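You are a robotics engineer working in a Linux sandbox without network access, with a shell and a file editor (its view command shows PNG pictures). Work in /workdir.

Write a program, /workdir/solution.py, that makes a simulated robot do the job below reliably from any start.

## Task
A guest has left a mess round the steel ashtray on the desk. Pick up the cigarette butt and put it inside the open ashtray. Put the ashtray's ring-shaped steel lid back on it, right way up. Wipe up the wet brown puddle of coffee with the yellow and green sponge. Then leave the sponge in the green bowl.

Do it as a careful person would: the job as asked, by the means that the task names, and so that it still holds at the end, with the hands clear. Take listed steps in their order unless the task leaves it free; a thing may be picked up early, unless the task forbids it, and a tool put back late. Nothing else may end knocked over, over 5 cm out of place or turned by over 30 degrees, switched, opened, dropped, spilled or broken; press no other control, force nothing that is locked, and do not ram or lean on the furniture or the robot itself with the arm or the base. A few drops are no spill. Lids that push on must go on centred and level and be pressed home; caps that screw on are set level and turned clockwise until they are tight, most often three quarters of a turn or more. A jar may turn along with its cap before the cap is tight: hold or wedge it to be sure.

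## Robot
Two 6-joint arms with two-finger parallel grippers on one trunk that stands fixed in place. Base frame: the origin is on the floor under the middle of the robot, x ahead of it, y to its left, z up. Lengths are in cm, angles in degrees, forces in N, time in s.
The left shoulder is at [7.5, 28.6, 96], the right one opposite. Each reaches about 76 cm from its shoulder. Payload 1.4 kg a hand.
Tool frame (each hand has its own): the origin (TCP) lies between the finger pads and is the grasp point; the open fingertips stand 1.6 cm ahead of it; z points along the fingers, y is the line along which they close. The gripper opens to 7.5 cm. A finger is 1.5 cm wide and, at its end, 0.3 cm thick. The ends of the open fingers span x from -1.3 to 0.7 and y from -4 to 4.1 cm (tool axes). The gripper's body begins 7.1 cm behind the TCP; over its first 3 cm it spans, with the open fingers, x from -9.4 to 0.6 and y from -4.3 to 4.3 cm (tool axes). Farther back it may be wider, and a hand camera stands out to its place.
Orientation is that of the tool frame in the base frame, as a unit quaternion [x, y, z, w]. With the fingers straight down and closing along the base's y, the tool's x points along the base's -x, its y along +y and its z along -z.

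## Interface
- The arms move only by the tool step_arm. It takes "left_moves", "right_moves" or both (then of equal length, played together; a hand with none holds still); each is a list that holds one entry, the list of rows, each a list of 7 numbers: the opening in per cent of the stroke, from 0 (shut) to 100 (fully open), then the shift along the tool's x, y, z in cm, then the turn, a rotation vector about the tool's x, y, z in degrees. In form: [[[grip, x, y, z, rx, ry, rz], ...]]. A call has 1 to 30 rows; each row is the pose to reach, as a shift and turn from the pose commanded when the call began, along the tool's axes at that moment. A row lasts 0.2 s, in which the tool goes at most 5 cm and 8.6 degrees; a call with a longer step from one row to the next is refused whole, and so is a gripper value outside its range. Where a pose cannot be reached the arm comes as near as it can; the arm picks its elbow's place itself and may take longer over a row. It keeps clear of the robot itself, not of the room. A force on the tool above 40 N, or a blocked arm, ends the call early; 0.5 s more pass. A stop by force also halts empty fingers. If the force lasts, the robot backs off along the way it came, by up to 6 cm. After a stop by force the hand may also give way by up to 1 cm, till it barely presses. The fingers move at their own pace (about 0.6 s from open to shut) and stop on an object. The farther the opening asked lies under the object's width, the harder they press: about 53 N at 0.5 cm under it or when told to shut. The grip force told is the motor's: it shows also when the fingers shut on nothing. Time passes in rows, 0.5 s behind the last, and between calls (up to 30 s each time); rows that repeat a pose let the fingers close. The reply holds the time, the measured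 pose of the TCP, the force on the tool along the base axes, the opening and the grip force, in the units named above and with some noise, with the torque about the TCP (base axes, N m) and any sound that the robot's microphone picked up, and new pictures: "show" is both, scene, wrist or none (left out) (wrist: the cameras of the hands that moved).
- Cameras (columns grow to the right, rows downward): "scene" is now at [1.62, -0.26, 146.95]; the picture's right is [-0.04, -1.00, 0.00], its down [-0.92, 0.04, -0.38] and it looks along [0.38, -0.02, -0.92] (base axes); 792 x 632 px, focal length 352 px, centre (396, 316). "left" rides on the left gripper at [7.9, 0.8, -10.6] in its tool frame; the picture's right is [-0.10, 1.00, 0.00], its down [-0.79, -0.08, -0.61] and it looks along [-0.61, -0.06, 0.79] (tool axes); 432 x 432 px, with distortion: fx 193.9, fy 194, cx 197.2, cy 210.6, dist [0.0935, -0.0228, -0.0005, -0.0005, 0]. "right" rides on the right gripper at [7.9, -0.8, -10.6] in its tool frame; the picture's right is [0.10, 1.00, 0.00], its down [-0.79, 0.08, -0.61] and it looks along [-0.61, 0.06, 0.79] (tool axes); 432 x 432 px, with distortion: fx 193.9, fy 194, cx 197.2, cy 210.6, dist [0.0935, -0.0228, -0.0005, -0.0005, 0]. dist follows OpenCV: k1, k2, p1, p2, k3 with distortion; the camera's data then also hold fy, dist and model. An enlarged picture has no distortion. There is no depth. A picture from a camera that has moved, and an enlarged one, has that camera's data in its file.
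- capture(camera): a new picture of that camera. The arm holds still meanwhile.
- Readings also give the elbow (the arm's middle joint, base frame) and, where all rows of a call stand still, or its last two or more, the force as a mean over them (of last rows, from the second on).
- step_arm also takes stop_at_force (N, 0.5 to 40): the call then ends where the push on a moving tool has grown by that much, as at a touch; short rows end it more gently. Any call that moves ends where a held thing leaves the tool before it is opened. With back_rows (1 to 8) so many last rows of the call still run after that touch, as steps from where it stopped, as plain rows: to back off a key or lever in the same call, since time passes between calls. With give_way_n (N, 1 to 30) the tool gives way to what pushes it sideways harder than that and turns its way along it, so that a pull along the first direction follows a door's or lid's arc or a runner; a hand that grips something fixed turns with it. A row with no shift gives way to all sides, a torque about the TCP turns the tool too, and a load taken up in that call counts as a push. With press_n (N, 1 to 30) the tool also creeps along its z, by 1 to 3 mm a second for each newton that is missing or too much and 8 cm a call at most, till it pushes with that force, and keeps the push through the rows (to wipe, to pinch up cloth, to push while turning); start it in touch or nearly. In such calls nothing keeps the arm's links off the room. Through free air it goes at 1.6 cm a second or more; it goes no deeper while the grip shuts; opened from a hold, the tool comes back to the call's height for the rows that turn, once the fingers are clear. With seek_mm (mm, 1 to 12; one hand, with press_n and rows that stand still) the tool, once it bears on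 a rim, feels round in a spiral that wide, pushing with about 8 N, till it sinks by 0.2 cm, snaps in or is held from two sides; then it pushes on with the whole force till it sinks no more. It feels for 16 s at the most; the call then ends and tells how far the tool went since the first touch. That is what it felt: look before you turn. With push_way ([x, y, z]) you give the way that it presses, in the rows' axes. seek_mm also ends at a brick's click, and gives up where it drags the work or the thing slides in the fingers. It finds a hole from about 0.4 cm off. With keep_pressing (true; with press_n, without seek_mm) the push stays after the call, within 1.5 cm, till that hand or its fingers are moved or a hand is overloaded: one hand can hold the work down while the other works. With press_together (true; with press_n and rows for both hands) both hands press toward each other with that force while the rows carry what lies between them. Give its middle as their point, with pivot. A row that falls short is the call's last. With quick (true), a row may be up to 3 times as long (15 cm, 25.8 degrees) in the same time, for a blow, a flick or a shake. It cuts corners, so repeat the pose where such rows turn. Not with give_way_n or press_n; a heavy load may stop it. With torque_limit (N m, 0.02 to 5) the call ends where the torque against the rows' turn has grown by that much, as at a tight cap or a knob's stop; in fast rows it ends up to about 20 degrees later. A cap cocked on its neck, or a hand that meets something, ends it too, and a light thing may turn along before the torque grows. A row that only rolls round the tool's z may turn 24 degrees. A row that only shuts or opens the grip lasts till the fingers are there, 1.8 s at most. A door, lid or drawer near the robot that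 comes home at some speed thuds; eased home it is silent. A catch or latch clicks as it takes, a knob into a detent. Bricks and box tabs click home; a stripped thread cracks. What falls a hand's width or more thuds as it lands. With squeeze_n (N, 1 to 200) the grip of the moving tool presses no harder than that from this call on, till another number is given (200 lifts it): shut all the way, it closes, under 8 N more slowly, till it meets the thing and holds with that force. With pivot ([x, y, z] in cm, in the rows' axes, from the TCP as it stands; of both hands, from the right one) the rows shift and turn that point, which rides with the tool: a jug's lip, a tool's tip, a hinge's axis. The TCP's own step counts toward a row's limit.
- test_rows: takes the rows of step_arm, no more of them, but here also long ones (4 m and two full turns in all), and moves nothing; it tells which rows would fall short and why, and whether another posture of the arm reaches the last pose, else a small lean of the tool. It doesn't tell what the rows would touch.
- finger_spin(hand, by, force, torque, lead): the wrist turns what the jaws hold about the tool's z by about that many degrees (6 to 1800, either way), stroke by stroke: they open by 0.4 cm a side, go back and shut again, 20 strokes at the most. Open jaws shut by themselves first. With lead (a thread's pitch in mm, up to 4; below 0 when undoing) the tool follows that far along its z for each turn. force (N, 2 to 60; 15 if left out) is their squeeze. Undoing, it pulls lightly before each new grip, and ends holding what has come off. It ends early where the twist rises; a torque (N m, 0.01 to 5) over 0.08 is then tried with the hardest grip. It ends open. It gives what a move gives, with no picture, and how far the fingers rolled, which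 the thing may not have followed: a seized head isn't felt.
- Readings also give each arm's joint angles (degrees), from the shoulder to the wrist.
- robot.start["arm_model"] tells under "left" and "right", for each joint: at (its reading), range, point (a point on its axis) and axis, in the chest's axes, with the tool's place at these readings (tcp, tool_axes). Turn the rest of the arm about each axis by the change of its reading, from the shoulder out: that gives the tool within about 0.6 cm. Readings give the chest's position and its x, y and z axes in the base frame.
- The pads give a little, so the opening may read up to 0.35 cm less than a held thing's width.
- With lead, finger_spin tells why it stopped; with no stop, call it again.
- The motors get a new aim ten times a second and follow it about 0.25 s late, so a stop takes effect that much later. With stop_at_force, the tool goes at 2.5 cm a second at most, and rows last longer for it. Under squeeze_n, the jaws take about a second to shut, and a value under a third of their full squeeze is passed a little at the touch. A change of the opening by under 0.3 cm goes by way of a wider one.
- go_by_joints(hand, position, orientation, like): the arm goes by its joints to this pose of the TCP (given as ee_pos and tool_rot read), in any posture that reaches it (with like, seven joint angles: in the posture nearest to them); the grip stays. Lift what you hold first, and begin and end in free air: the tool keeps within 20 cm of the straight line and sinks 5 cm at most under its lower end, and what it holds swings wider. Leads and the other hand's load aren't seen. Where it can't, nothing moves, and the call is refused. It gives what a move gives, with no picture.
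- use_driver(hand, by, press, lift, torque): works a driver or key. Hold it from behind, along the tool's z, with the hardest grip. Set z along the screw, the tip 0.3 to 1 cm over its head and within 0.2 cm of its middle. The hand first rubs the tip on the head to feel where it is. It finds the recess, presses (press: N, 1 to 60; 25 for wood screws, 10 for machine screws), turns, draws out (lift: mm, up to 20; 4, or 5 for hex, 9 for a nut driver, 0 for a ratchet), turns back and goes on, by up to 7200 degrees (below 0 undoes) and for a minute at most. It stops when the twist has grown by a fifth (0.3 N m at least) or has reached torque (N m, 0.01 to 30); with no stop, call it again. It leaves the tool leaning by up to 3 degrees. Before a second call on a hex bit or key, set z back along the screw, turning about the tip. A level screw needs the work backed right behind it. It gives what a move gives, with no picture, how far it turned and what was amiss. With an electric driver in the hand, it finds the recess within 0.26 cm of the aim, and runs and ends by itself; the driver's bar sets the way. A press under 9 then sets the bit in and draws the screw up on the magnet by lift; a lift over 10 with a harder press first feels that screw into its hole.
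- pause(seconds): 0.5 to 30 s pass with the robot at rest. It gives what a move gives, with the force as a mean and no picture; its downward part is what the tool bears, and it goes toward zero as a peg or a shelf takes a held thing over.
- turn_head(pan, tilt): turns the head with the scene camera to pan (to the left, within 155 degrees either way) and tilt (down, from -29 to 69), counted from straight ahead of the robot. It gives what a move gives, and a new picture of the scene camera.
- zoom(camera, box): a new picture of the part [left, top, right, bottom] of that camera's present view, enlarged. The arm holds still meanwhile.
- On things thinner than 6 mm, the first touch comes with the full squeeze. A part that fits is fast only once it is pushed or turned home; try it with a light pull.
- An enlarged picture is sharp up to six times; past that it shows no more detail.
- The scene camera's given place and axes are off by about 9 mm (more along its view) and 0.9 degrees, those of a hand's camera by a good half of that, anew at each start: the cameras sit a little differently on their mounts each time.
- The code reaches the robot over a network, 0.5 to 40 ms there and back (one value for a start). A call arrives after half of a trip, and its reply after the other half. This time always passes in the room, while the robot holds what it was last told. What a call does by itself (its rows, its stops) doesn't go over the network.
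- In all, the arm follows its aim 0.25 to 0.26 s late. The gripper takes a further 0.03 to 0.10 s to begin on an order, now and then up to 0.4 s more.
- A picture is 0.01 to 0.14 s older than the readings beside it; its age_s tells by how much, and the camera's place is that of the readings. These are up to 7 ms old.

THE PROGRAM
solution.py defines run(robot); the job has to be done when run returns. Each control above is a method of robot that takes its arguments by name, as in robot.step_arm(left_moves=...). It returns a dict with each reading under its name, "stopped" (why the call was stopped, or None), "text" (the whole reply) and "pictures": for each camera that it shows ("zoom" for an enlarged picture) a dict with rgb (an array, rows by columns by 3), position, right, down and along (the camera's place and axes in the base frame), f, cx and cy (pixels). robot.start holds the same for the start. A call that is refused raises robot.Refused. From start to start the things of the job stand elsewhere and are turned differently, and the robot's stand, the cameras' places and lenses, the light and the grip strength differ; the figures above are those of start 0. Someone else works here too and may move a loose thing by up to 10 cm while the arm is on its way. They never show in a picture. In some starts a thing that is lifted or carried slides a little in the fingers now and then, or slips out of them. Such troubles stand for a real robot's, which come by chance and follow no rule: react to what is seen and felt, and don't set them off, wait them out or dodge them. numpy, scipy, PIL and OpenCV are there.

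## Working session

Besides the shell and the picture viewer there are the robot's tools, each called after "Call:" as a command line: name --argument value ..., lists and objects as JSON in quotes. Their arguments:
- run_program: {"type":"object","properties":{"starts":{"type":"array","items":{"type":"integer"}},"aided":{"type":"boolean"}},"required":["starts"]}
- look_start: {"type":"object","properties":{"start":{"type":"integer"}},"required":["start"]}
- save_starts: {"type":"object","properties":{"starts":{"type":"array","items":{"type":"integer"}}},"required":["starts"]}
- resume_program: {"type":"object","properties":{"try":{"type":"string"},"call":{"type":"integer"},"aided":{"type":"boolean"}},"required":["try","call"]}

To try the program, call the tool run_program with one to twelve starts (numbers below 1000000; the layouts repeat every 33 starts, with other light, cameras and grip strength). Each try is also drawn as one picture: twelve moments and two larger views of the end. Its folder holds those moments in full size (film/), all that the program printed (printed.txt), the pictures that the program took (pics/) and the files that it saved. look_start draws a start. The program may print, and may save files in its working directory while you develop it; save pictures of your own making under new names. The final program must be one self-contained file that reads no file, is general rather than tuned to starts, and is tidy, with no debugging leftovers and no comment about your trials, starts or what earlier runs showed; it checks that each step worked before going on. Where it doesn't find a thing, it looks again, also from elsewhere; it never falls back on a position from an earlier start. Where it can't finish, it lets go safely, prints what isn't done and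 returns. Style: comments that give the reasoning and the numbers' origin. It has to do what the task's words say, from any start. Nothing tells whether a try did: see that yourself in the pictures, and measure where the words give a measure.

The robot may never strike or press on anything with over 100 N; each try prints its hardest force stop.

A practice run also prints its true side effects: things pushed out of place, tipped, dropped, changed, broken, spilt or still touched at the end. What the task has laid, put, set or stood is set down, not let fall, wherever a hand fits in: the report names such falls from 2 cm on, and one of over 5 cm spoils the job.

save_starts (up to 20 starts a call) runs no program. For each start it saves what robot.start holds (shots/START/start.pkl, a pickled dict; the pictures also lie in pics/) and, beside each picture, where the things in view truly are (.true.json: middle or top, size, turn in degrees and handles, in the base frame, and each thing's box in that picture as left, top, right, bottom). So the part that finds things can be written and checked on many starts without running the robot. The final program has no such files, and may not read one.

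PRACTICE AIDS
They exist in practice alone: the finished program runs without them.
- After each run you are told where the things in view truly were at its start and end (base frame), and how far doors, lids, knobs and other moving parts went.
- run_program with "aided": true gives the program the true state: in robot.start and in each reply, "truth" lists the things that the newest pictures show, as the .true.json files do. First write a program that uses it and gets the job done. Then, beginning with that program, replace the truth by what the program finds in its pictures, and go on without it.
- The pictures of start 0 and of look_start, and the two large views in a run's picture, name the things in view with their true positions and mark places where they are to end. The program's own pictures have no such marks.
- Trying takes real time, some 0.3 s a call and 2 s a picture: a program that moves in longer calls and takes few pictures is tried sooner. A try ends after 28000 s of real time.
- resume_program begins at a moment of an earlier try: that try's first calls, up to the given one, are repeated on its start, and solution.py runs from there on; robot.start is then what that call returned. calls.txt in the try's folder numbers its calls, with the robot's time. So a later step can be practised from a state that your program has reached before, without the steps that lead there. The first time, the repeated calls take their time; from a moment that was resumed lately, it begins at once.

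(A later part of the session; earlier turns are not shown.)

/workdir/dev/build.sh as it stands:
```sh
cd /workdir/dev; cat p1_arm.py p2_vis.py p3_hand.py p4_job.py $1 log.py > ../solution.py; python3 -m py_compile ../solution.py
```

```bash
cd /workdir/dev; cat p3_hand.py; cat log.py
```

```text
# ---------------------------------------------------------------- a hand at work

DESK = 75.0    # a standard desk's height; each hand corrects it for itself by sight and touch
CAMERA_BODY = np.array([[8.7 + x, y, -11.6 + z] for x in (-4, -1.4, 1.4) for y in (-2.2, 2.2) for z in (-1.4, 1.4)])
TIPS = FINGER_TIP * [1, 0, 1]    # midway between the fingers' lowest corners


def gaps(points, things, hollow=None):
    """How near the points come to each of the things, taken as upright cylinders; one shape may be hollow."""
    found = [np.inf]
    for thing in things:
        outside = norm((points - thing.foot)[:, :2]) - thing.shape.radius
        found.append(np.maximum(abs(outside) if thing.shape is hollow else outside, points[:, 2] - thing.top).min())
    return np.array(found)


class Hand(Arm):
    """An arm with its camera and what it holds. Things that it is given are in the head camera's frame."""

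    def __init__(self, robot, name):
        super().__init__(robot, name)
        self.camera = HandCamera(robot, self)
        self.load = None              # the held thing, in the tool's frame
        self.gape = STROKE            # the opening with which the fingers went round it
        self.doubted = np.zeros(3)    # a shift of the camera's that has been seen only once
        self.parked = False

    @property
    def held(self):
        return self.load.moved(self.position, self.axes)

    @property
    def tips(self):
        return self.position + self.axes @ TIPS

    def parts(self, opening):
        """Points on the outside of the hand and its load, in the tool's frame."""
        steps = np.linspace(0, 1, 6)[:, None, None]
        plate = (FINGER_TIP + steps * (np.r_[FINGER_POINT, FINGER_ROOT] - FINGER_TIP)).reshape(-1, 3)
        between = np.linspace(finger(FINGER_TIP, opening, -1), finger(FINGER_TIP, opening, 1), 9)
        return np.vstack([finger(plate, opening, -1), finger(plate, opening, 1), between, PALM, CAMERA_BODY]
                         + ([self.load.body] if self.load else []))

    def strain(self, position, axes):
        return super().strain(position + self.camera.shift, axes)

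    def cost(self, position, axes, opening, things, hollow=None):
        """How awkward a pose is for the arm, and how near it brings the hand to the things."""
        strain = self.strain(position, axes)
        if strain == np.inf:
            return strain
        room = np.r_[gaps(position + self.parts(opening) @ axes.T, things, hollow),
                     (position + CAMERA_BODY @ axes.T)[:, 2].min() - DESK]
        return strain + (np.maximum(0, 2 - room) ** 2).sum()

    def play(self, path, rest=2, **options):
        super().play(path, rest, **options)
        if self.load and not self.has_hold:
            raise Trouble("the held thing slipped out")

    def travel(self, position, axes, things, pace=2.5):
        """Goes there, or stays above it, just high enough for the hand and its load to clear the things."""
        self.parked = False
        start, here, there = self.position, self.joints(*self.read_pose()), self.joints_for(position, axes)
        parts, heights = self.parts(max(self.width, self.opening)), []
        for s in np.linspace(0, 1, 20):
            place = at_height(start + s * (position - start), 0)
            points = place + parts @ (self.sag_at(place) @ self.pose_of(here + s * (there - here))[1]).T - self.camera.shift
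            floor = np.full(len(points), DESK)
            for thing in things:
                over = norm((points - thing.foot)[:, :2]) < thing.shape.radius + 2.5
                floor[over] = np.maximum(floor[over], thing.top)
            heights.append((floor + 1.8 - points[:, 2]).max())
        if start[2] < max(heights):
            self.move(at_height(start, max(heights)), pace=1.5)
        self.move(at_height(position, max(*heights, position[2])), axes, pace)
        if max(heights[-1], position[2]) < max(heights) - 0.3:
            self.move(at_height(position, max(heights[-1], position[2])), axes, pace=1.5)

    def free_spots(self, things):
        """Places on this hand's side of the desk, those with most room for the hand first."""
        def room(spot):
            return min(10, gaps(spot - np.outer([0, 6, 12], heading(self.azimuth(spot))), things).min())

        return sorted((np.array([x, self.side * y, DESK]) for y in (38, 45, 31, 24, 17) for x in (49, 55)), key=room, reverse=True)

    def park(self, things):
        """Gets out of the head camera's sight: beside the trunk, or with a load, low over the desk's side."""
        if self.load:
            spot = self.free_spots(things)[0]
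            self.travel(*self.carrying(spot + self.camera.shift + 3 * UP, self.azimuth(spot)), things)
        elif not self.parked:
            yaw = 35 if self.side > 0 else -20
            if self.position[2] < DESK + 12:
                self.move(at_height(self.position, DESK + 13), pace=1.5)
            self.move(at_height(self.base + 18 * heading(yaw), DESK + 23), tool_axes(yaw, 0), pace=4)
            self.parked = True

    def put_down(self, things):
        """Sets the load on a free place, if may be near the desk's middle, where either hand reaches it."""
        def cost(spot):
            room = min(10, gaps(spot[None], things).min())
            return self.cost(*self.carrying(spot, self.azimuth(spot)), self.gape, things) + abs(spot[1]) / 30 - room / 8

        spot = min((np.array([x, y, DESK]) for x in (42, 46, 50) for y in range(-39, 40, 3)), key=cost)
        position, axes = self.carrying(spot + self.camera.shift, self.azimuth(spot))
        self.travel(position + 3 * UP, axes, things)
        self.lower(position - 2 * UP, axes)
        self.move(self.position + 0.2 * UP)    # else the pressing fingers would drop onto the desk as they open
        self.release()
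        self.move(self.position + 4 * UP, pace=1)

    def recover(self):
        """After a mishap: keeps a load that it still has, else opens."""
        self.reading = self.robot.pause(seconds=1)
        if not (self.load and self.has_hold):
            self.release()

    def calibrate(self, things):
        """Holds the fingers over bare desk to find the camera's place."""
        for spot in self.free_spots(things)[:5]:
            if self.camera.calibrated:
                return
            yaw = self.azimuth(spot)
            self.travel(spot - 10 * heading(yaw) + 13 * UP, tool_axes(yaw, 10), things)
            self.camera.calibrate(DESK)
        if not self.camera.calibrated:
            raise Trouble(f"the {self.name} camera does not see its fingertips")

    def approach(self, position, axes, opening, things):
        """Comes to a place over a thing, ready to look at it and to take it."""
        self.calibrate(things)
        self.opening = self.gape = opening
        self.travel(position + self.camera.shift, axes, things)

    def sight(self, thing, unsure, level=False):
        """Measures a thing at rest, and learns from it how far the arm's frame is off; with level, also its sag."""
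        for unsure in (unsure, unsure + 0.8):
            found = self.camera.measure(thing.moved(self.camera.shift), unsure, unsure, 1.2 + 1.5 * unsure,
                                        [self.held] if self.load else [])
            if found:
                break
        else:
            raise Trouble("a thing is no longer where it was seen")
        fix = levelling(thing.axes[:, 2]).T @ levelling(found.axes[:, 2]) if level else np.eye(3)
        found, swing = found.moved(self.position - fix @ self.position, fix), turn(self.azimuth(self.position) * UP)
        shift, sag = found.crown - thing.crown, swing.T @ fix @ swing @ self.sag
        note('sight', found.foot, 'shift', shift, 'sag', turn_of(sag))
        # The shift changes by up to 2 cm across the desk. More means that the thing has been moved,
        # unless it comes out the same after the head has looked anew.
        if min(norm(shift - self.camera.shift), 2 * norm(shift - self.doubted)) > 2.5 or norm(turn_of(sag)) > 10:
            self.doubted = shift
            raise Trouble("a thing seems to have been moved")
        self.camera.shift, self.sag = shift, sag
        return found

    def take(self, thing, opening, squeeze, least, most):
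        """Shuts the fingers on the thing, which must then hold them so far apart."""
        self.grip(opening, squeeze)
        note('take', self.width, self.position, self.force)
        if not (self.has_hold and least < self.width < most):
            raise Trouble("the fingers did not get hold")
        self.load = thing.relative_to(self.position, self.axes)

    def release(self):
        self.load, self.opening = None, self.gape
        self.play([], rest=6)

    def check_load(self):
        """Measures how the held thing sits in the fingers now."""
        found = self.camera.measure(self.held, 0.5, 0.5, 4)
        if found is None:
            raise Trouble("the held thing has shifted")
        self.load = found.relative_to(self.position, self.axes)
        note('load', self.load.foot, self.load.axes[:, 2], self.width)

    def carrying(self, foot, yaw, pitch=0):
        """The pose that holds the load with its foot here, level or pitched up, the hand heading this way."""
        axes = levelling(self.held.axes[:, 2]) @ self.axes
        axes = turn(yaw * UP) @ turn([0, -pitch, 0]) @ turn((90 - yaw_of(axes[:, 1])) * UP) @ axes
        return foot - axes @ self.load.foot, axes


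_run = run
def overlay(view, thing):
    P,T=thing.shape.outline(thing.axes.T@(view.origin-thing.foot)); uv=view.pixels(thing.foot+P@thing.axes.T)*2+.5
    im=cv2.resize((255*(view.rgb[:,:,::-1]/255.)**.7).astype('uint8'),None,fx=2,fy=2,interpolation=cv2.INTER_CUBIC)
    cs=cv2.findContours(view.hidden,cv2.RETR_LIST,cv2.CHAIN_APPROX_SIMPLE)[0]; cv2.drawContours(im,[c*2 for c in cs],-1,(255,128,0),2)
    for u in np.clip(uv,-5000,5000): cv2.circle(im,(int(round(u[0])),int(round(u[1]))),3,(0,0,255),-1)
    cv2.putText(im,'%.2f'%thing.score,(im.shape[1]-160,50),0,1.8,(0,255,0),3)
    return im
def run(robot):
    import pickle, traceback, builtins, time
    log=[('start',{},robot.start)]; out=open('notes.txt','w'); fits=[]; truth={}
    np.set_printoptions(precision=2,suppress=True,linewidth=200)
    names={id(UPTURNED):'corner ashtray lid',id(LID):'corner ashtray lid',id(ASHTRAY):'corner ashtray',id(BOWL):'slop bowl',id(SPONGE):'sponge',id(BUTT):'cigarette butt'}
    class P:
        start=robot.start; Refused=robot.Refused
        def __getattr__(s,n):
            def f(**k):
                r=getattr(robot,n)(**k); log.append((n,k,r))
                for t in r.get('truth') or []: truth[t['name']]=t
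                return r
            return f
    def note(*a): builtins.print(len(log)-1,*[round(float(x),2) if isinstance(x,(float,np.floating)) else x for x in a],file=out,flush=True)
    def pr(*a): note('PRINT',*a); builtins.print(*a)
    def show(view,thing,guess,prior):
        n=names[id(thing.shape)]; t=truth.get(n)
        note('  fit',len(fits),n.split()[-1],'hand' if view.rgb.shape[1]==432 else 'head',thing.foot,'n',np.degrees(thing.axes[:2,2]),'d',thing.foot-guess.foot,'s',thing.score,*(('true',t['centre'],t.get('tilt')) if t else ()))
        cv2.imwrite('fit%03d.jpg'%len(fits),overlay(view,thing),[1,80])
        fits.append(dict(call=len(log)-1,name=n,origin=view.origin,axes=view.axes,white=view.white.copy(),hidden=cv2.imencode('.png',view.hidden)[1],guess=(guess.foot,guess.axes),prior=prior,result=(thing.foot,thing.axes,thing.score),truth=t))
    globals().update(note=note,print=pr,show=show)
    try: _run(P())
    except Exception as e: note(traceback.format_exc()); builtins.print('CRASH',repr(e))
    finally:
        note('cpu',time.process_time())
        for n,k,r in log:
            for p in r.get('pictures',{}).values(): p['png']=cv2.imencode('.png',p.pop('rgb'))[1]
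        pickle.dump(log,open('log.pkl','wb')); pickle.dump(fits,open('fits.pkl','wb'))
```

```bash
cd /workdir/dev; sed -n 1,330p p4_job.py
```

```text
# ---------------------------------------------------------------- the desk

# The part of the desk that the arms reach, in steps of about a pixel of the head's picture.
GRID = np.mgrid[27:80:0.35, -50:48:0.35, DESK:DESK + 1].transpose(1, 2, 3, 0)[:, :, 0]
SEAT = 2.55    # the seated lid's foot over the ashtray's: its skirt reaches 0.85 cm below the rim
LEVEL = 3.5    # degrees; a lid that has caught on the rim stands at 6 or more


class Desk:
    """Where the things are, in the head camera's frame."""

    def __init__(self, robot):
        self.head = HeadCamera(robot)
        self.hands = [Hand(robot, name) for name in ("left", "right")]
        self.things = {}      # by shape
        self.spill = None     # points of the puddle as it was before any wiping
        self.fresh = False    # whether the hands have done nothing since the last survey

    def __getitem__(self, shape):
        if shape not in self.things:
            raise Trouble("a thing was not found")
        return self.things[shape]

    def holder(self, shape):
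        return next((hand for hand in self.hands if hand.load and hand.load.shape is shape), None)

    def without(self, *shapes):
        """All that lies on the desk but these."""
        return [thing for shape, thing in self.things.items() if shape not in shapes and not self.holder(shape)]

    def empty_hands(self, but=()):
        """Sets down on the desk what the hands hold."""
        for hand in self.hands:
            if hand.load and hand.load.shape not in but:
                self.fresh = False
                hand.put_down(self.without())
                hand.park(self.without())

    def lookouts(self):
        """Cameras to search with, each brought into place when its turn comes."""
        for tilt in (55, 62):
            self.head.point(0, tilt)
            yield self.head
        for hand in self.hands[::-1]:
            for x, y, yaw in () if hand.load else ((36, 15, 0), (50, 36, -60)):
                hand.travel(np.array([x, hand.side * y, DESK + 18]), tool_axes(hand.side * yaw, 0), self.without())
                yield hand.camera
            hand.park(self.without())

    def survey(self, needed):
        """Finds all things anew, looking on from elsewhere while a needed one is missing."""
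        def complete():
            return all(shape in self.things or self.holder(shape) for shape in needed)

        if self.fresh and complete():
            return
        for hand, other in (self.hands, self.hands[::-1]):
            hand.park(self.without())
            if not hand.camera.calibrated:    # most of a shift is the head camera's error, which the hands share
                hand.camera.shift = at_height(other.camera.shift, 0)
        before, self.things = self.things, {shape: t for shape, t in self.things.items() if shape is PUDDLE}
        for camera in self.lookouts():
            self.search(camera, before.get(ASHTRAY), needed)
            if complete():
                break
        for hand in self.hands:
            if not hand.load:
                hand.park(self.without())

    def search(self, camera, ashtray, needed):
        """Adds what this camera finds. The ashtray is as last seen, for the lid may hide it now."""
        wide = camera.look(GRID.reshape(-1, 3))
        wide.balance(GRID[40:110:4, 40:-40:4].reshape(-1, 3))
        found = {}
        # An ashtray's outline also fits the lid, so the lid is found first and its place then ruled out.
        for shape in (BOWL, LID, ASHTRAY, SPONGE) + (BUTT,) * (BUTT in needed):
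            if shape not in self.things and not self.holder(shape):
                thing = self.find(camera, wide, shape, [t for s, t in {**self.things, **found}.items() if s in (BOWL, LID, ASHTRAY)])
                if thing:
                    found[shape] = thing
        heights = [found[shape].foot[2] for shape in (LID, ASHTRAY, BOWL) if shape in found]
        if camera is self.head and not camera.advance and heights:
            # The things' known sizes tell how far off the desk is, and so where the camera sits along its view.
            camera.advance = (DESK - np.mean(heights[:2])) / wide.axes[2, 2]
            note('advance', camera.advance)
            return self.search(camera, ashtray, needed)
        for shape, thing in found.items():
            self.things[shape] = camera.slid_to(thing, DESK, upright=shape is not BOWL)    # it may stand on a cloth's edge
        if LID in found:
            self.place_lid(camera, found[LID], self.things.get(ASHTRAY) or ashtray)
        if BUTT in found and ASHTRAY in self.things:
            if apart(camera.slid_to(found[BUTT], DESK + ASHTRAY.height), self[ASHTRAY]) < ASHTRAY.radius + 0.3:
                self.things[BUTT] = Thing(BUTT, self[ASHTRAY].foot)    # it shows through the opening
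        if PUDDLE not in self.things:
            self.find_puddle(camera, wide)

    @staticmethod
    def find(camera, wide, shape, taken):
        if shape in (BUTT, SPONGE):
            guesses = (find_butts if shape is BUTT else find_sponges)(wide, DESK)[:3]
        else:
            guesses = [guess for guess in likely_places(wide, shape, GRID) if all(apart(guess, t) > 6 for t in taken)]
        best = None
        for across, tilt in ((0.5, 3), (1.5, 12)):
            for guess in guesses:
                found = camera.measure(guess, across, 2, tilt)
                if found and (shape is BUTT or found.score > 0.62):
                    return found
                if found and found.score > (best.score if best else 0.5):    # other things score up to 0.45
                    best = found
        return best or (Thing(SPONGE, guesses[0].foot, guesses[0].axes) if shape is SPONGE and guesses else None)

    def place_lid(self, camera, lid, ashtray):
        """A lid at the ashtray may sit on it, or lean on it, and hide it."""
        seated = camera.slid_to(lid, DESK + SEAT)
        if lid.tilt < LEVEL:
            if ASHTRAY not in self.things and ashtray and (apart(seated, ashtray) < 2 or lid.foot[2] > DESK + 0.8):
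                self.things[LID], self.things[ASHTRAY] = seated, Thing(ASHTRAY, at_height(seated.foot, DESK))
        elif ashtray and apart(seated, ashtray) < LID.radius + ASHTRAY.radius + 1:
            lid = camera.measure(lid, 0.4, 1, 4) or lid
            # Tipped away from the ashtray by over 15 degrees, it reaches the desk; else it has caught on the rim.
            leans = lid.tilt > 15 and (seated.foot - ashtray.foot)[:2] @ lid.axes[:2, 2] > 0
            rise = LID.radius * np.sin(np.radians(lid.tilt)) if leans else SEAT + 0.5
            self.things[LID] = camera.slid_to(lid, DESK + rise, upright=False)
            peeping = leans and camera.measure(ashtray, 0.8, 0.05, 0.3, [self[LID]])
            self.things[ASHTRAY] = camera.slid_to(peeping, DESK) if peeping else ashtray

    def find_puddle(self, camera, wide):
        puddle = next((patch for patch in find_puddles(wide, DESK) if norm(GRID - patch.middle).min() < 1), None)
        if puddle:
            view = camera.look(surroundings(puddle.border, 5))
            near = GRID[norm(GRID - puddle.middle) < puddle.length / 2 + 5]
            self.spill = np.vstack([puddle.middle, near[self.tint(view, near) > 0.4]])
            self.things[PUDDLE] = Thing(PUDDLE, puddle.middle)

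    def tint(self, view, points):
        """Log red/blue of the desk at these points; nan where a thing hides it."""
        for thing in self.without(PUDDLE):
            view.hide(surroundings(thing.body, 0.8))
        for hand in self.hands:
            if hand.load:
                view.hide(surroundings(hand.held.body - hand.camera.shift, 2.5))
        _, warm, yellow = view.colours()
        return np.where(view.sample(1 - view.hidden, points), view.sample(cv2.GaussianBlur(warm + yellow, (0, 0), 4), points), np.nan)

    def coffee_left(self):
        """Points of the puddle's place that are still browner than the desk round it, and drops near it."""
        near = GRID[norm(GRID - self[PUDDLE].foot) < 14]
        distance = norm(near[:, None] - self.spill).min(axis=1)
        tint = self.tint(self.head.look(surroundings(self.spill, 6)), near)
        tint -= np.nanmedian(tint[(distance > 1) & (distance < 3)])
        note('film', np.nanpercentile(tint[distance == 0], [5, 50, 95, 100]) * 100, np.nanpercentile(tint[(distance > 1) & (distance < 6)], [0, 5, 95, 100]) * 100)
        # Shadows and grain vary the clean desk's tint by up to 0.03.
        return near[(tint > np.where(distance < 1, 0.04, 0.25)) & (distance < 6)]


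# ---------------------------------------------------------------- the steps

RELAY = 40    # the cost of a grasp after which the thing must be put down for the other hand


def cheapest(options):
    """Of tuples that begin with a cost, the one that costs least."""
    return min(options, key=lambda option: option[0], default=(np.inf,))


def choose(options):
    cost, *choice = cheapest(options)
    note('cost', cost)
    if cost == np.inf:
        raise OutOfReach("no pose of the hand will do")
    return choice


def ways_to_hold(hand, feet, things, pitches=(0,)):
    """Headings and pitches with which the hand's load can have its foot at each of these places."""
    for aside in range(-60, 61, 10):
        for pitch in pitches:
            yaw = hand.azimuth(feet[0]) + aside
            cost = max(hand.cost(*hand.carrying(foot, yaw, pitch), hand.width, things) for foot in feet)
            yield cost + (aside / 60) ** 2 + (pitch / 12) ** 2, yaw, pitch


class Step:
    hopeless = False

    def __init__(self, desk):
        self.desk = desk


class BinButt(Step):
    name, needs = "the butt is not in the ashtray", (BUTT, ASHTRAY)

    def is_done(self):
        return not self.desk.holder(BUTT) and apart(self.desk[BUTT], self.desk[ASHTRAY]) < 1

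    def ways_in(self, hand):
        """Ways to bring the fingertips down to the ashtray's floor."""
        floor = self.desk[ASHTRAY].foot
        for aside in (-30, -15, 0, 15, 30):
            for lean in range(0, 55, 5):
                axes = tool_axes(hand.azimuth(floor) + aside, lean)
                cost = hand.cost(floor + UP - axes @ TIPS, axes, 1, self.desk.without(BUTT, PUDDLE), ASHTRAY)
                yield cost + hand.strain(floor + 6 * UP - axes @ TIPS, axes) + (aside / 60) ** 2 + (lean / 60) ** 2, axes

    def grasps(self):
        """Ways to pinch the butt. A little askew will do, as it swings round between the fingers."""
        butt, things = self.desk[BUTT], self.desk.without(BUTT, PUDDLE)
        for hand in self.desk.hands:
            later = min(cheapest(self.ways_in(hand))[0], RELAY)
            for askew, flip, lean, opening in product((-24, -12, 0, 12, 24), (0, 180), range(0, 45, 5), (3.2, 2.2, 1.5)):
                yaw = butt.yaw + askew + flip
                axes = tool_axes(yaw, lean)
                if gaps(butt.foot + np.outer([-0.5, 0.5], opening * axes[:, 1]), things).min() < 0:
                    continue    # a finger would come down in or on another thing
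                dislike = (askew / 25) ** 2 + (lean / 30) ** 2 + (wrap(yaw - hand.azimuth(butt.foot)) / 200) ** 2 - opening / 2
                yield hand.cost(butt.foot - axes @ TIPS, axes, opening, things) + later + dislike, hand, axes, opening

    def pick(self):
        butt = self.desk[BUTT]
        hand, axes, opening = choose(self.grasps())
        note('plan butt', hand.name, opening, hand.joints_for(butt.foot - axes @ TIPS, axes))
        hand.approach(butt.foot + 6 * UP - axes @ TIPS, axes, opening, self.desk.without())
        seen = hand.sight(butt, 1.2)
        hand.move(seen.foot + 3 * UP - axes @ TIPS, axes, pace=1)
        seen, height = hand.sight(butt, 0.7), 1.6
        for _ in range(4):
            position = seen.foot - axes @ TIPS
            hand.move(position + height * UP, axes, pace=0.6)
            if not hand.lower(position - 2.5 * UP, axes):
                raise Trouble("the fingers did not meet the desk")
            # The butt is too small to tell its distance, but the touch has told the desk's height.
            hand.camera.shift[2] = hand.tips[2] - butt.foot[2]
            seen, height = hand.sight(butt, 0.7), 1.0
            off = seen.foot - hand.tips
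            note('butt off', off, off @ axes[:, 1], wrap(seen.yaw - yaw_of(axes[:, 1]) - 90, 180))
            if abs(wrap(seen.yaw - yaw_of(axes[:, 1]), 180)) < 50:
                raise Trouble("the butt has been turned")
            if norm(off) < 0.7:
                hand.take(seen, 0, 14, 0.3, 1.6)
                return hand
            hand.move(hand.position + 1.5 * UP, axes, pace=0.6)
        raise Trouble("the fingers did not get round the butt")

    def act(self):
        hand, ashtray = self.desk.holder(BUTT) or self.pick(), self.desk[ASHTRAY]
        axes, = choose(self.ways_in(hand))
        hand.travel(ashtray.foot + hand.camera.shift + 6.5 * UP - axes @ TIPS, axes, self.desk.without())
        seen = hand.sight(ashtray, 1.2, level=True)
        hand.move(seen.foot + 4.5 * UP - axes @ TIPS, axes, pace=1)
        seen = hand.sight(ashtray, 0.4)
        position = seen.foot - axes @ hand.load.foot
        position[2] = seen.foot[2] + 0.6 - (hand.load.body @ axes.T)[:, 2].min()
        hand.move(position + UP, axes, pace=0.8)
        hand.lower(position, axes)
        hand.release()
        hand.move(position + 5 * UP, axes, pace=1.5)


class PutLidOn(Step):
    name, needs = "the lid is not on the ashtray", (LID, ASHTRAY)
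    RING = 3.5          # the radius midway across the ring, which is 3.1 cm wide
    SQUEEZE = 20        # ample for its weight; the ring tapers, so a harder grip flings it farther if it slips
    upturned = False    # whether a hand has just seen it lie on its top
    placed = False      # whether a hand that saw it right way up has set it on the ashtray

    def is_done(self):
        note('lid on?', *(self.desk[LID].foot - self.desk[ASHTRAY].foot, self.desk[LID].tilt) if self.placed else ())
        return self.placed and apart(self.desk[LID], self.desk[ASHTRAY]) < 1 and self.desk[LID].tilt < LEVEL

    @staticmethod
    def headings(hand, grasp, lean, opening, lid, things):
        for aside in range(-90, 91, 15):
            axes = levelling(lid.axes[:, 2]).T @ tool_axes(hand.azimuth(lid.foot) - grasp[1] + aside, lean)
            position = lid.foot - axes @ grasp
            cost = hand.cost(position, axes, opening, things, ASHTRAY) + hand.strain(position + 5 * UP, axes)
            yield cost + (aside / 90) ** 2, axes

    def grasps(self):
        """Ways to pinch the ring, one finger in its hole, at a lean that also serves over the ashtray.

        Opened by 5.8 cm, that finger is in the middle of the hole; 4.4 cm get past a rim that lies under it.
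        The lid had best stick out towards the robot's middle, where the head can see it, and at
        leans over 35 degrees the hand's camera sees it nearly edge on. Upturned, the edge of its hole
        is so low that only steep fingers get a hold of it.
        """
        desk = self.desk
        for hand, side, lean in product(desk.hands, (-1, 1), range(20, 48, 3)):
            grasp = TIPS + [0, self.RING * side, 0]
            later, _ = cheapest(self.headings(hand, grasp, lean, 5.8, desk[ASHTRAY].moved(SEAT * UP), desk.without(LID, ASHTRAY, BUTT, PUDDLE)))
            later = lean if self.upturned else min(later, RELAY)
            dislike = (lean / 60) ** 2 + (max(0, lean - 35) / 12) ** 2 + (side == hand.side)
            for opening in (5.8, 4.4):
                now, axes = cheapest(self.headings(hand, grasp, lean, opening, desk[LID], desk.without(LID, BUTT, PUDDLE)))
                yield now + later + dislike - opening / 3, hand, grasp, axes, opening

    def pick(self):
        lid = self.desk[LID]
        hand, grasp, axes, opening = choose(self.grasps())
        note('plan lid', hand.name, grasp, hand.joints_for(lid.foot - axes @ grasp, axes))
        hand.approach(lid.foot + 6 * UP - axes @ grasp, axes, opening, self.desk.without())
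        for height, unsure in ((3, 1.2), (2, 0.4)):
            seen = hand.sight(lid, unsure, level=True)
            position = seen.foot - axes @ grasp
            hand.move(position + height * lid.axes[:, 2], axes, pace=0.8)
        known, self.upturned = self.upturned, seen.shape is UPTURNED
        if self.upturned and not known:
            raise Trouble("the lid is upside down")
        hand.settle(position + 2 * lid.axes[:, 2], axes, 0.3)
        hand.move(position + 0.8 * lid.axes[:, 2], axes, pace=0.6)
        hand.lower(position + 0.15 * lid.axes[:, 2], axes, step=0.2)
        seen = hand.sight(lid, 0.4)
        off = (seen.foot - hand.position - hand.axes @ grasp) @ lid.axes
        note('lid off', off)
        if norm(off[:2]) > 1 or off[2] < -0.7:    # the skirt is 0.9 cm high
            raise Trouble("the fingers did not get round the lid's ring")
        hand.take(seen, 0, self.SQUEEZE, 2.5, 3.9)
        hand.move(hand.position + 2 * UP, pace=0.8)
        hand.check_load()
        return hand

    def turn_over(self, giver):
        """Holds an upturned lid up on edge, so that the other hand can pinch the ring's far side from the top."""
        things, (taker,) = self.desk.without(LID), set(self.desk.hands) - {giver}
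        giver.park(things)
        taker.calibrate(things)
        # Headings of 30 degrees in the lid's plane keep both wrists within their ranges.
        on_edge, (offset, axes) = turn([-90 * giver.side, 0, 0]), giver.carrying(np.zeros(3), 30 * giver.side)
```

```bash
cd /workdir/dev; sed -n 330,603p p4_job.py
```

```text
        on_edge, (offset, axes) = turn([-90 * giver.side, 0, 0]), giver.carrying(np.zeros(3), 30 * giver.side)
        giver.travel([45, 0, DESK + 18] + on_edge @ offset, on_edge @ axes, things)
        giver.check_load()
        lid = Thing(LID, giver.held.crown - giver.camera.shift + taker.camera.shift, on_edge.T)
        grasp = TIPS + [0, self.RING * np.sign(giver.load.foot[1]), 0]

        def before(gap):
            axes = levelling(lid.axes[:, 2]).T @ tool_axes(30 * taker.side, 26)
            return lid.foot + gap * lid.axes[:, 2] - axes @ grasp, axes

        try:
            taker.opening = taker.gape = 5.2
            taker.travel(*before(14), things)
            taker.move(*before(8), pace=1.5)
            for gap, unsure in ((4, 2), (2.2, 0.8), (0.2, 0.4), (0.2, 0.4)):
                lid = taker.camera.measure(lid, unsure, unsure, 1 + 3 * unsure)
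                if not (lid and lid.shape is LID):
                    raise Trouble("the other hand does not see the lid's top")
                note('handover', (before(gap)[0] - taker.position) @ lid.axes)
                taker.move(*before(gap), pace=0.6)
                taker.settle(*before(gap), within=0.25)
            taker.take(lid, 0, self.SQUEEZE, 2.5, 3.9)
        finally:
            spare = giver if taker.load else taker
            spare.release()
            spare.move(spare.position + [0, 8 * spare.side, 0], pace=1)
            spare.park(things)
        self.upturned = False
        taker.park(things)
        taker.check_load()
        taker.put_down(things)

    def off_centre(self, hand, unsure):
        """How far the held lid is off the ashtray's axis; None if the head does not see it.

        The lid hides the rim from the hand's camera, but the head has seen the rim and now sees the lid.
        """
        guess = hand.held.moved(-hand.camera.shift)
        found = self.desk.head.measure(guess, unsure, 0.3, 1)
        if found is None:
            return None
        found = self.desk.head.slid_to(found, guess.foot[2])
        hand.camera.shift = hand.held.crown - found.crown
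        note('offset', found.foot - self.desk[ASHTRAY].foot, 'was', guess.foot - self.desk[ASHTRAY].foot)
        return apart(found, self.desk[ASHTRAY])

    def act(self):
        desk = self.desk
        hand, self.placed = desk.holder(LID), False
        if not hand:
            hand = self.pick()
            if hand.load.shape is UPTURNED:
                return self.turn_over(hand)
            if apart(desk[LID], desk[ASHTRAY]) < LID.radius + ASHTRAY.radius - 1:
                return    # it has hidden the ashtray, which therefore needs a fresh look first
        yaw, _ = choose(ways_to_hold(hand, [desk[ASHTRAY].foot + SEAT * UP], desk.without(ASHTRAY, BUTT, PUDDLE)))

        def over_rim(gap):
            return hand.carrying(desk[ASHTRAY].crown + hand.camera.shift + gap * UP, yaw)

        hand.travel(*over_rim(3.8), desk.without(), pace=2)
        hand.check_load()
        self.off_centre(hand, 1.2)
        hand.move(*over_rim(3.2), pace=0.6)
        height = hand.camera.shift[2]
        hand.sight(desk[ASHTRAY], 0.6)
        hand.camera.shift[2] = (hand.camera.shift[2] + height) / 2    # this look and that at the lid are equally sure of it
        ashtray = desk.head.measure(desk[ASHTRAY], 0.6, 0.05, 0.3, [hand.held.moved(-hand.camera.shift)])
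        if ashtray and apart(ashtray, desk[ASHTRAY]) > 0.25:
            desk.things[ASHTRAY] = desk.head.slid_to(ashtray, DESK)
        self.off_centre(hand, 0.6)
        hand.move(*over_rim(0.5), pace=0.5)
        hand.check_load()
        for _ in range(4):    # the lid has about 0.3 cm of play on the rim
            if (self.off_centre(hand, 0.4) or norm((hand.position - over_rim(0.5)[0])[:2])) < 0.15:
                break
            hand.settle(*over_rim(0.5), within=0.1)
        position, axes = over_rim(SEAT - ASHTRAY.height)
        hand.move(position, axes, pace=0.25)
        note('down', hand.position - position, hand.force)
        hand.move(position - 0.6 * UP, axes, pace=0.25)
        note('down', hand.position - position, hand.force)
        self.placed = hand.load.shape is LID
        hand.release()
        hand.move(hand.position + 4 * UP, axes, pace=1)


class SpongeStep(Step):
    BITE = 1.3    # the fingertips' height over the sponge's underside, so that they stay off the desk
    PITCHES = range(0, 30, 4)

    def grasps(self):
        """Ways to grip the sponge across, at a lean that also reaches the puddle and the bowl."""
        desk = self.desk

        def strain(foot, pitch):
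            axes = tool_axes(hand.azimuth(foot), lean + pitch)
            return hand.strain(foot + self.BITE * UP - axes @ TIPS, axes) + (pitch / 12) ** 2

        for hand, lean in product(desk.hands, range(10, 47, 3)):
            later = min(strain(desk[BOWL].crown + 4 * UP, pitch) for pitch in self.PITCHES)
            if PUDDLE in self.needs:
                later += strain(desk[PUDDLE].foot + 2 * heading(hand.azimuth(desk[PUDDLE].foot)), 0)
            for yaw in (desk[SPONGE].yaw, desk[SPONGE].yaw + 180):
                axes = tool_axes(yaw, lean)
                now = hand.cost(desk[SPONGE].foot + self.BITE * UP - axes @ TIPS, axes, STROKE, desk.without(SPONGE, PUDDLE))
                yield now + later + (lean / 60) ** 2, hand, yaw, lean

    def pick(self):
        sponge = self.desk[SPONGE]
        hand, yaw, lean = choose(self.grasps())
        axes = tool_axes(yaw, lean)
        note('plan sponge', hand.name, lean, hand.joints_for(sponge.foot - axes @ TIPS, axes))
        hand.approach(sponge.foot + 8 * UP - axes @ TIPS, axes, STROKE, self.desk.without())
        for height, unsure in ((5.2, 1.2), (4.2, 0.4)):
            seen = hand.sight(sponge, unsure, level=True)
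            sponge = Thing(SPONGE, sponge.foot, seen.axes)
            axes = tool_axes(yaw + wrap(seen.yaw - yaw, 180), lean)
            position = seen.foot - axes @ TIPS
            hand.move(position + height * UP, axes, pace=1)
        hand.settle(position + 4.0 * UP, axes, 0.3)
        hand.move(position + 2.6 * UP, axes, pace=0.6)
        hand.lower(position + self.BITE * UP, axes)
        seen = hand.sight(sponge, 0.4)
        off = seen.foot - hand.tips
        note('sponge off', off)
        if norm(off[:2]) > 1.2 or off[2] < -self.BITE - 0.6:
            raise Trouble("the fingers did not get round the sponge")
        hand.take(sponge.moved(hand.camera.shift), 3.6, 20, 3.0, 5.5)    # squeezed so far, it holds with 8 N
        hand.move(hand.position + 2.5 * UP, pace=0.8)
        return hand


class Wipe(SpongeStep):
    name, needs = "the coffee is not wiped up", (SPONGE, PUDDLE, BOWL)
    dry = False

    def is_done(self):
        return self.dry

    def patterns(self, hand, wet, margin):
        """For each heading, the two lanes of strokes that bring the wet points farthest under the sponge.

        Strokes run across the sponge's length, and stop this margin short of other things.
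        """
        things, parts = self.desk.without(PUDDLE), hand.parts(hand.width)
        run_up = 2 if margin >= 2 else 4.5    # in a tight place, a stroke may have room on one side only

        def is_free(foot):
            position = frame @ foot + offset
            return gaps(position + parts @ axes.T, things).min() > margin and hand.strain(position, axes) < 6

        for aside in range(-60, 61, 15):
            yaw = hand.azimuth(wet.mean(axis=0)) + aside
            frame, (offset, axes) = turn(yaw * UP), hand.carrying(np.zeros(3), yaw)
            spots, lanes = wet @ frame, []
            low, high = spots.min(axis=0), spots.max(axis=0)
            for along in np.arange(low[0] - 4, high[0] + 4, 0.5):
                feet = [[along, across, DESK] for across in np.arange(low[1] - run_up, high[1] + run_up + 0.4, 0.5)]
                runs = [list(run) for free, run in groupby(feet, is_free) if free]
                lanes += [np.array([run[0], run[-1]]) for run in runs if len(run) > 4]
            if lanes:
                inside = [([SPONGE.length / 2, SPONGE.width / 2] - abs(spots - np.clip(spots, *lane))[:, :2]).min(axis=1) for lane in lanes]
                missed = np.exp(-np.maximum(inside, 0) ** 2 / 3)    # the outermost centimetre of the sponge takes up little
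                left = np.minimum(missed[:, None], missed).mean(axis=2)
                ends = np.array([lanes[i] for i in np.unravel_index(left.argmin(), left.shape)]) @ frame.T
                strain = max(hand.strain(foot + offset, axes) for foot in ends.reshape(-1, 3))
                yield 30 * left.min() + strain + (aside / 60) ** 2, yaw, ends

    def wipe(self, hand, wet, margin):
        yaw, lanes = choose(self.patterns(hand, wet, margin))
        note('lanes', margin, len(wet), wet.mean(axis=0), yaw, lanes[..., :2].ravel())
        offset, axes = hand.carrying(hand.camera.shift, yaw)
        hand.travel(lanes[0][0] + offset + 2.5 * UP, axes, self.desk.without())
        hand.move(lanes[0][0] + offset + 1.5 * UP, axes, pace=1)
        if not hand.lower(lanes[0][0] + offset - 2.5 * UP, axes, step=0.4):
            raise Trouble("the sponge did not meet the desk")
        depth = hand.command[0][2] - 0.3    # the soft arm then presses with about 4 N
        lag, stray = 0.5, 0.8 * heading(yaw)
        for ends in lanes:
            for start, end in (ends, ends[::-1]) * 2:
                # Drag leaves the sponge behind its command, and pressing pushes it outward,
                # so each stroke makes up for what the last one missed.
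                way = (end - start) / norm(end - start)
                aim = at_height(end + offset + lag * way - stray, depth)
                stroke = np.linspace(hand.command[0], aim, int(norm(aim - hand.command[0]) / 1.3) + 2)[1:]
                hand.play([hand.joints_for(point, axes) for point in stroke], rest=0)
                lag = np.clip((aim - hand.position) @ way, 0, 2.5)
                stray = np.clip((hand.position - aim) @ heading(yaw), 0, 2) * heading(yaw)
                note('  stroke', lag, hand.position - end - offset, hand.force)
        hand.move(hand.position + 3 * UP, axes, pace=1)

    def act(self):
        hand, wet = self.desk.holder(SPONGE) or self.pick(), self.desk.spill
        self.wipe(hand, wet, 2)    # the first round leaves a film too faint to rely on seeing
        for margin in (2, 1.5, 1, 0.5, 0, 0, -0.5, -0.5):    # at last it may brush a thing that stands at the coffee's edge
            self.wipe(hand, wet, margin)
            hand.park(self.desk.without())
            wet = self.desk.coffee_left()
            self.dry = len(wet) < 3
            if self.dry:
                return
        self.hopeless = True    # more would only shove that thing out of its place


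class StowSponge(SpongeStep):
    name, needs = "the sponge is not in the bowl", (SPONGE, BOWL)

    def is_done(self):
        """Its green top shows in the middle of the bowl's opening."""
        if self.desk.holder(SPONGE):
            return False
        sponge = self.desk.head.slid_to(self.desk[SPONGE], DESK + BOWL.height - SPONGE.height)
        note('sponge in?', sponge.foot - self.desk[BOWL].foot)
        return apart(sponge, self.desk[BOWL]) < 2

    def act(self):
        hand, bowl = self.desk.holder(SPONGE) or self.pick(), self.desk[BOWL]
        yaw, pitch = choose(ways_to_hold(hand, [bowl.crown + 4 * UP, bowl.crown - 4 * UP], self.desk.without(BOWL), self.PITCHES))

        def over_rim(gap):
            return hand.carrying(bowl.crown + hand.camera.shift + gap * UP, yaw, pitch)

        hand.travel(*over_rim(4), self.desk.without())
        hand.sight(bowl, 1.2)
        hand.move(*over_rim(3.2), pace=1)
        hand.sight(bowl, 0.3)
        position, axes = over_rim(1.5)
        hand.move(position, axes, pace=0.6)
        hand.settle(position, axes, within=0.25)
        hand.move(*over_rim(0), pace=0.4)
        # The sponge's corners slide down the wall. Deeper than this, the opened fingers would meet the rim.
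        position[2] = (bowl.crown + hand.camera.shift - axes @ TIPS)[2] + 2.5 * axes[2, 2]
        hand.lower(position, axes, force=5, step=0.4)
        note('stowed', pitch, hand.held.foot - hand.camera.shift - bowl.foot, hand.position - position)
        if hand.position[2] > position[2] + 1.5:
            raise Trouble("the sponge caught on the bowl's rim")
        hand.release()
        hand.move(hand.position + 6 * UP, pace=0.6)


def achieve(step, robot, goes=15):
    """Does the step until a fresh look shows it done. Each slip, or thing moved by someone else, costs a go."""
    desk = step.desk
    for go in range(goes + 1):
        try:
            desk.empty_hands(but=step.needs)
            desk.survey(step.needs)
            if step.is_done() or step.hopeless or go == goes:
                desk.fresh = True
                return step.is_done()
            step.act()
        except (Trouble, robot.Refused) as trouble:
            note('TROUBLE', trouble)
            with suppress(Trouble, robot.Refused):
                for hand in desk.hands:
                    if not hand.parked:
                        hand.recover()
                if go % 5 == 4 or isinstance(trouble, OutOfReach):    # the way a thing is held may be what is wrong
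                    desk.empty_hands()
        desk.fresh = False
    return False


def run(robot):
    desk = Desk(robot)
    steps = [BinButt(desk), PutLidOn(desk), Wipe(desk), StowSponge(desk)]
    undone = []
    for step in steps + [steps[1]]:    # the lid is checked once more, as the sponge has worked next to it
        if step not in undone and not achieve(step, robot):
            undone.append(step)
            print("Not done:", step.name)
    with suppress(Trouble, robot.Refused):
        desk.empty_hands()
```

```bash
cd /workdir/dev; cat ed.py; python3 - <<'E'
s=open('p4_job.py').read()
a="for margin in (2, 1.5, 1, 0.5, 0, 0, -0.5, -0.5):"
assert a in s
s=s.replace(a,"for margin in (2, 1.3, 0.6, 0, -0.5, -1, -1, -1.5):")
open('p4_job.py','w').write(s)
E
sh build.sh; cat res.py; ls /workdir; ls /workdir/tries 2>/dev/null | tail -5
```

```text
def sub(f,*pairs):
    s=open('/workdir/dev/'+f).read()
    for a,b in zip(pairs[::2],pairs[1::2]):
        assert s.count(a)==1,(f,s.count(a),a)
        s=s.replace(a,b)
    open('/workdir/dev/'+f,'w').write(s)
def between(f,a,b,new):
    s=open('/workdir/dev/'+f).read(); assert s.count(a)==1,(f,s.count(a),a)
    i=s.index(a); j=s.index(b,i) if b else len(s)
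    open('/workdir/dev/'+f,'w').write(s[:i]+new+s[j:])
import sys,glob,pickle,numpy as np,re
for d in sorted(glob.glob('/workdir/runs/%s_*'%sys.argv[1]),key=lambda d:int(d.split('start')[1])):
    T=[re.sub(r'stopped in row \d+ \(\w+ hand\): |; the commanded.*','',l.strip().replace('TROUBLE ',''))[:50] for l in open(d+'/notes.txt') if 'TROUBLE' in l or 'PRINT' in l or 'Error' in l]
    print(d[14:],'; '.join(T[:14]))
__pycache__
dev
pics
runs
shots
solution.py
start0
```

Call:
run_program --starts '[73,74,76,77,78,79]' --aided true

```text
start 73: the program ran to its end; ended at 376 s after 265 calls; force stops 0; side effects: none; picture: runs/029_start73/film.png
truly, at the start (base frame, cm): cigarette butt middle [36.6, -20.9, 75.4], turned 44.0 degrees; corner ashtray middle [57.9, -12.2, 76.7], turned -115.0 degrees; corner ashtray lid middle [41.5, -1.7, 75.7], turned 101.0 degrees; sponge middle [39.5, 29.0, 76.6]; slop bowl middle [67.5, 31.5, 78.9], turned -106.0 degrees; flask cap middle [8.7, -50.7, 92.6], turned 180.0 degrees; yellow flask middle [8.7, -50.7, 82.8], turned 180.0 degrees; crumpled tissue middle [6.4, -58.4, 73.9], its own corners [[4.7, -54.6, 76.3], [8.9, -54.4, 73.8], [9.9, -60.7, 75.7], [6.1, -61.8, 77.2]], 55% lying open; talc bottle middle [2.6, -60.9, 78.3], turned -130.0 degrees; middle desk drawer middle [53.0, 8.5, 63.8], slid to 0.0 (shut 0.0, open 29.0)
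truly, at the end (base frame, cm): cigarette butt middle [58.8, -12.2, 75.8], turned 14.0 degrees; corner ashtray middle [57.9, -12.3, 76.7], turned -114.0 degrees; corner ashtray lid middle [58.1, -12.3, 78.3], turned 91.0 degrees; sponge middle [67.6, 31.6, 81.3]; slop bowl middle [67.6, 31.6, 78.9], turned -106.0 degrees; flask cap middle [8.7, -50.7, 92.6], turned 180.0 degrees; yellow flask middle [8.7, -50.7, 82.8], turned 180.0 degrees; talc bottle middle [2.6, -60.9, 78.3], turned -130.0 degrees; black flip-top case middle [1.2, -65.9, 75.7], turned 180.0 degrees
truly, parts that move: middle desk drawer slides from 0 (shut) to 290 (open) mm: 0 at the start, 0 to 0 on the way, 0 at the end; right desk drawer slides from 0 (shut) to 290 (open) mm: 0 at the start, 0 to 0 on the way, 0 at the end; socket switch turns from -7 (shut) to 7 (open) degrees: -7 at the start, -7 to -7 on the way, -7 at the end; black case lid turns from 0 (shut) to 120 (open) degrees: -0 at the start, -0 to -0 on the way, -0 at the end; left desk drawer slides from 0 (shut) to 290 (open) mm: 0 at the start, 0 to 0 on the way, 0 at the end; surface cleaner bottle trigger turns from 0 (shut) to 20 (open) degrees: -0 at the start, -0 to -0 on the way, -0 at the end

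start 74: the program ran to its end; ended at 361 s after 246 calls; force stops 0; side effects: none; picture: runs/029_start74/film.png
truly, at the start (base frame, cm): cigarette butt middle [46.8, -26.3, 75.4], turned 38.0 degrees; corner ashtray middle [57.6, -17.1, 76.7], turned 93.0 degrees; corner ashtray lid middle [40.9, -10.0, 75.7], turned 173.0 degrees; sponge middle [39.9, 16.8, 76.6]; slop bowl middle [57.5, 24.0, 78.5], turned -123.0 degrees; yellow flask middle [8.7, -60.7, 82.8], turned 180.0 degrees
truly, at the end (base frame, cm): cigarette butt middle [57.9, -17.0, 75.8], turned 8.0 degrees; corner ashtray middle [57.5, -17.5, 76.7], turned 90.0 degrees; corner ashtray lid middle [57.6, -17.5, 78.3], turned -155.0 degrees; sponge middle [57.5, 24.0, 80.7]; slop bowl middle [57.5, 24.0, 78.5], turned -123.0 degrees; yellow flask middle [8.7, -60.7, 82.8], turned 180.0 degrees
truly, parts that move: right desk drawer slides from 0 (shut) to 290 (open) mm: 0 at the start, 0 to 0 on the way, 0 at the end; middle desk drawer slides from 0 (shut) to 290 (open) mm: 0 at the start, 0 to 0 on the way, 0 at the end; socket switch turns from -7 (shut) to 7 (open) degrees: -7 at the start, -7 to -7 on the way, -7 at the end; left desk drawer slides from 0 (shut) to 290 (open) mm: 0 at the start, 0 to 0 on the way, 0 at the end; kettle switch turns from 0 (shut) to 14 (open) degrees: 0 at the start, 0 to 0 on the way, 0 at the end

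start 76: the program ran to its end; ended at 270 s after 185 calls; force stops 0; side effects: none; picture: runs/029_start76/film.png
truly, at the start (base frame, cm): cigarette butt middle [53.4, -20.6, 75.4], turned -20.0 degrees; corner ashtray middle [55.3, -11.7, 76.7], turned -32.0 degrees; corner ashtray lid middle [33.5, 1.1, 75.7], turned 101.0 degrees; sponge middle [49.9, 17.4, 76.6]; slop bowl middle [65.9, 21.8, 78.7], turned -114.0 degrees; yellow flask middle [3.7, -55.7, 82.8], turned 180.0 degrees; crumpled tissue middle [1.4, -63.4, 73.9], its own corners [[-0.3, -59.6, 76.3], [3.9, -59.4, 73.8], [4.9, -65.7, 75.7], [1.1, -66.8, 77.2]], 55% lying open; talc bottle middle [-2.4, -65.9, 78.3], turned -130.0 degrees; middle desk drawer middle [48.0, 3.5, 63.8], slid to 0.0 (shut 0.0, open 29.0); right desk drawer middle [48.4, -36.2, 64.1], slid to 0.0 (shut 0.0, open 29.0)
truly, at the end (base frame, cm): cigarette butt middle [55.9, -11.4, 75.8], turned 18.0 degrees; corner ashtray middle [55.3, -11.8, 76.7], turned -32.0 degrees; corner ashtray lid middle [55.4, -11.7, 78.3], turned 73.0 degrees; sponge middle [65.8, 21.7, 80.9]; slop bowl middle [65.8, 21.9, 78.7], turned -116.0 degrees; yellow flask middle [3.7, -55.7, 82.8], turned 180.0 degrees; crumpled tissue middle [1.4, -63.4, 73.9], its own corners [[-0.3, -59.6, 76.3], [3.9, -59.4, 73.8], [4.9, -65.7, 75.7], [1.1, -66.8, 77.2]], 55% lying open; right desk drawer middle [48.4, -36.2, 64.1], slid to 0.0 (shut 0.0, open 29.0)
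truly, parts that move: middle desk drawer slides from 0 (shut) to 290 (open) mm: 0 at the start, 0 to 0 on the way, 0 at the end; right desk drawer slides from 0 (shut) to 290 (open) mm: 0 at the start, 0 to 0 on the way, 0 at the end; socket switch turns from -7 (shut) to 7 (open) degrees: -7 at the start, -7 to -7 on the way, -7 at the end; left desk drawer slides from 0 (shut) to 290 (open) mm: 0 at the start, 0 to 0 on the way, 0 at the end; kettle switch turns from 0 (shut) to 14 (open) degrees: 0 at the start, 0 to 0 on the way, 0 at the end; surface cleaner bottle trigger turns from 0 (shut) to 20 (open) degrees: -0 at the start, -0 to -0 on the way, -0 at the end

start 77: the program ran to its end; ended at 338 s after 228 calls; force stops 0; side effects: none; picture: runs/029_start77/film.png
truly, at the start (base frame, cm): cigarette butt middle [40.8, -18.2, 75.4], turned -110.0 degrees; corner ashtray middle [52.9, -11.6, 76.7], turned -120.0 degrees; corner ashtray lid middle [39.6, 11.2, 75.7], turned -117.0 degrees; sponge middle [42.1, 32.7, 76.6]; slop bowl middle [67.3, 28.5, 78.7], turned 158.0 degrees; middle desk drawer middle [53.0, 8.5, 63.8], slid to 0.0 (shut 0.0, open 29.0)
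truly, at the end (base frame, cm): cigarette butt middle [52.2, -11.6, 75.8], turned -164.0 degrees; corner ashtray middle [52.9, -11.6, 76.7], turned -120.0 degrees; corner ashtray lid middle [53.0, -11.6, 78.3], turned -150.0 degrees; sponge middle [67.3, 28.5, 80.9]; slop bowl middle [67.3, 28.5, 78.7], turned 158.0 degrees; yellow flask middle [8.7, -50.7, 82.8], turned -180.0 degrees
truly, parts that move: middle desk drawer slides from 0 (shut) to 290 (open) mm: 0 at the start, 0 to 0 on the way, 0 at the end; right desk drawer slides from 0 (shut) to 290 (open) mm: 0 at the start, 0 to 0 on the way, 0 at the end; socket switch turns from -7 (shut) to 7 (open) degrees: -7 at the start, -7 to -7 on the way, -7 at the end; left desk drawer slides from 0 (shut) to 290 (open) mm: 0 at the start, 0 to 0 on the way, 0 at the end; surface cleaner bottle trigger turns from 0 (shut) to 20 (open) degrees: -0 at the start, -0 to -0 on the way, -0 at the end

start 78: the program ran to its end; ended at 268 s after 179 calls; force stops 0; side effects: none; picture: runs/029_start78/film.png
truly, at the start (base frame, cm): cigarette butt middle [39.3, -37.2, 75.4], turned 6.0 degrees; corner ashtray middle [59.3, -16.1, 76.7], turned 110.0 degrees; corner ashtray lid middle [40.4, -7.1, 75.7], turned 44.0 degrees; sponge middle [37.4, 19.7, 76.6]; slop bowl middle [55.4, 25.3, 78.5], turned -41.0 degrees
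truly, at the end (base frame, cm): cigarette butt middle [60.0, -15.8, 75.8], turned 11.0 degrees; corner ashtray middle [59.3, -16.1, 76.7], turned 110.0 degrees; corner ashtray lid middle [59.4, -16.1, 78.3], turned 25.0 degrees; sponge middle [55.4, 25.3, 80.4]; slop bowl middle [55.4, 25.3, 78.5], turned -41.0 degrees; yellow flask middle [8.7, -60.7, 82.8], turned 180.0 degrees
truly, parts that move: right desk drawer slides from 0 (shut) to 290 (open) mm: 0 at the start, 0 to 0 on the way, 0 at the end; middle desk drawer slides from 0 (shut) to 290 (open) mm: 0 at the start, 0 to 0 on the way, 0 at the end; left desk drawer slides from 0 (shut) to 290 (open) mm: 0 at the start, 0 to 0 on the way, 0 at the end; kettle switch turns from 0 (shut) to 14 (open) degrees: 0 at the start, 0 to 0 on the way, 0 at the end

start 79: the program ran to its end; ended at 290 s after 203 calls; force stops 0; side effects: none; picture: runs/029_start79/film.png
truly, at the start (base frame, cm): cigarette butt middle [48.7, -24.6, 75.4], turned 30.0 degrees; corner ashtray middle [60.3, -5.8, 76.7], turned 138.0 degrees; corner ashtray lid middle [34.7, -1.6, 75.7], turned -165.0 degrees; sponge middle [41.6, 27.1, 76.6]; slop bowl middle [57.4, 31.2, 78.7], turned 169.0 degrees; middle desk drawer middle [48.0, 3.5, 63.8], slid to 0.0 (shut 0.0, open 29.0)
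truly, at the end (base frame, cm): cigarette butt middle [60.8, -5.3, 75.8], turned 22.0 degrees; corner ashtray middle [60.2, -5.9, 76.7], turned 138.0 degrees; corner ashtray lid middle [60.3, -5.9, 78.3], turned 167.0 degrees; sponge middle [57.3, 31.0, 80.7]; slop bowl middle [57.4, 31.1, 78.7], turned 168.0 degrees; yellow flask middle [3.7, -55.7, 82.8], turned 180.0 degrees; right desk drawer middle [48.4, -36.2, 64.1], slid to 0.0 (shut 0.0, open 29.0)
truly, parts that move: middle desk drawer slides from 0 (shut) to 290 (open) mm: 0 at the start, 0 to 0 on the way, 0 at the end; right desk drawer slides from 0 (shut) to 290 (open) mm: 0 at the start, 0 to 0 on the way, 0 at the end; socket switch turns from -7 (shut) to 7 (open) degrees: -7 at the start, -7 to -7 on the way, -7 at the end; left desk drawer slides from 0 (shut) to 290 (open) mm: 0 at the start, 0 to 0 on the way, 0 at the end; kettle switch turns from 0 (shut) to 14 (open) degrees: 0 at the start, 0 to 0 on the way, 0 at the end; surface cleaner bottle trigger turns from 0 (shut) to 20 (open) degrees: -0 at the start, -0 to -0 on the way, -0 at the end
```

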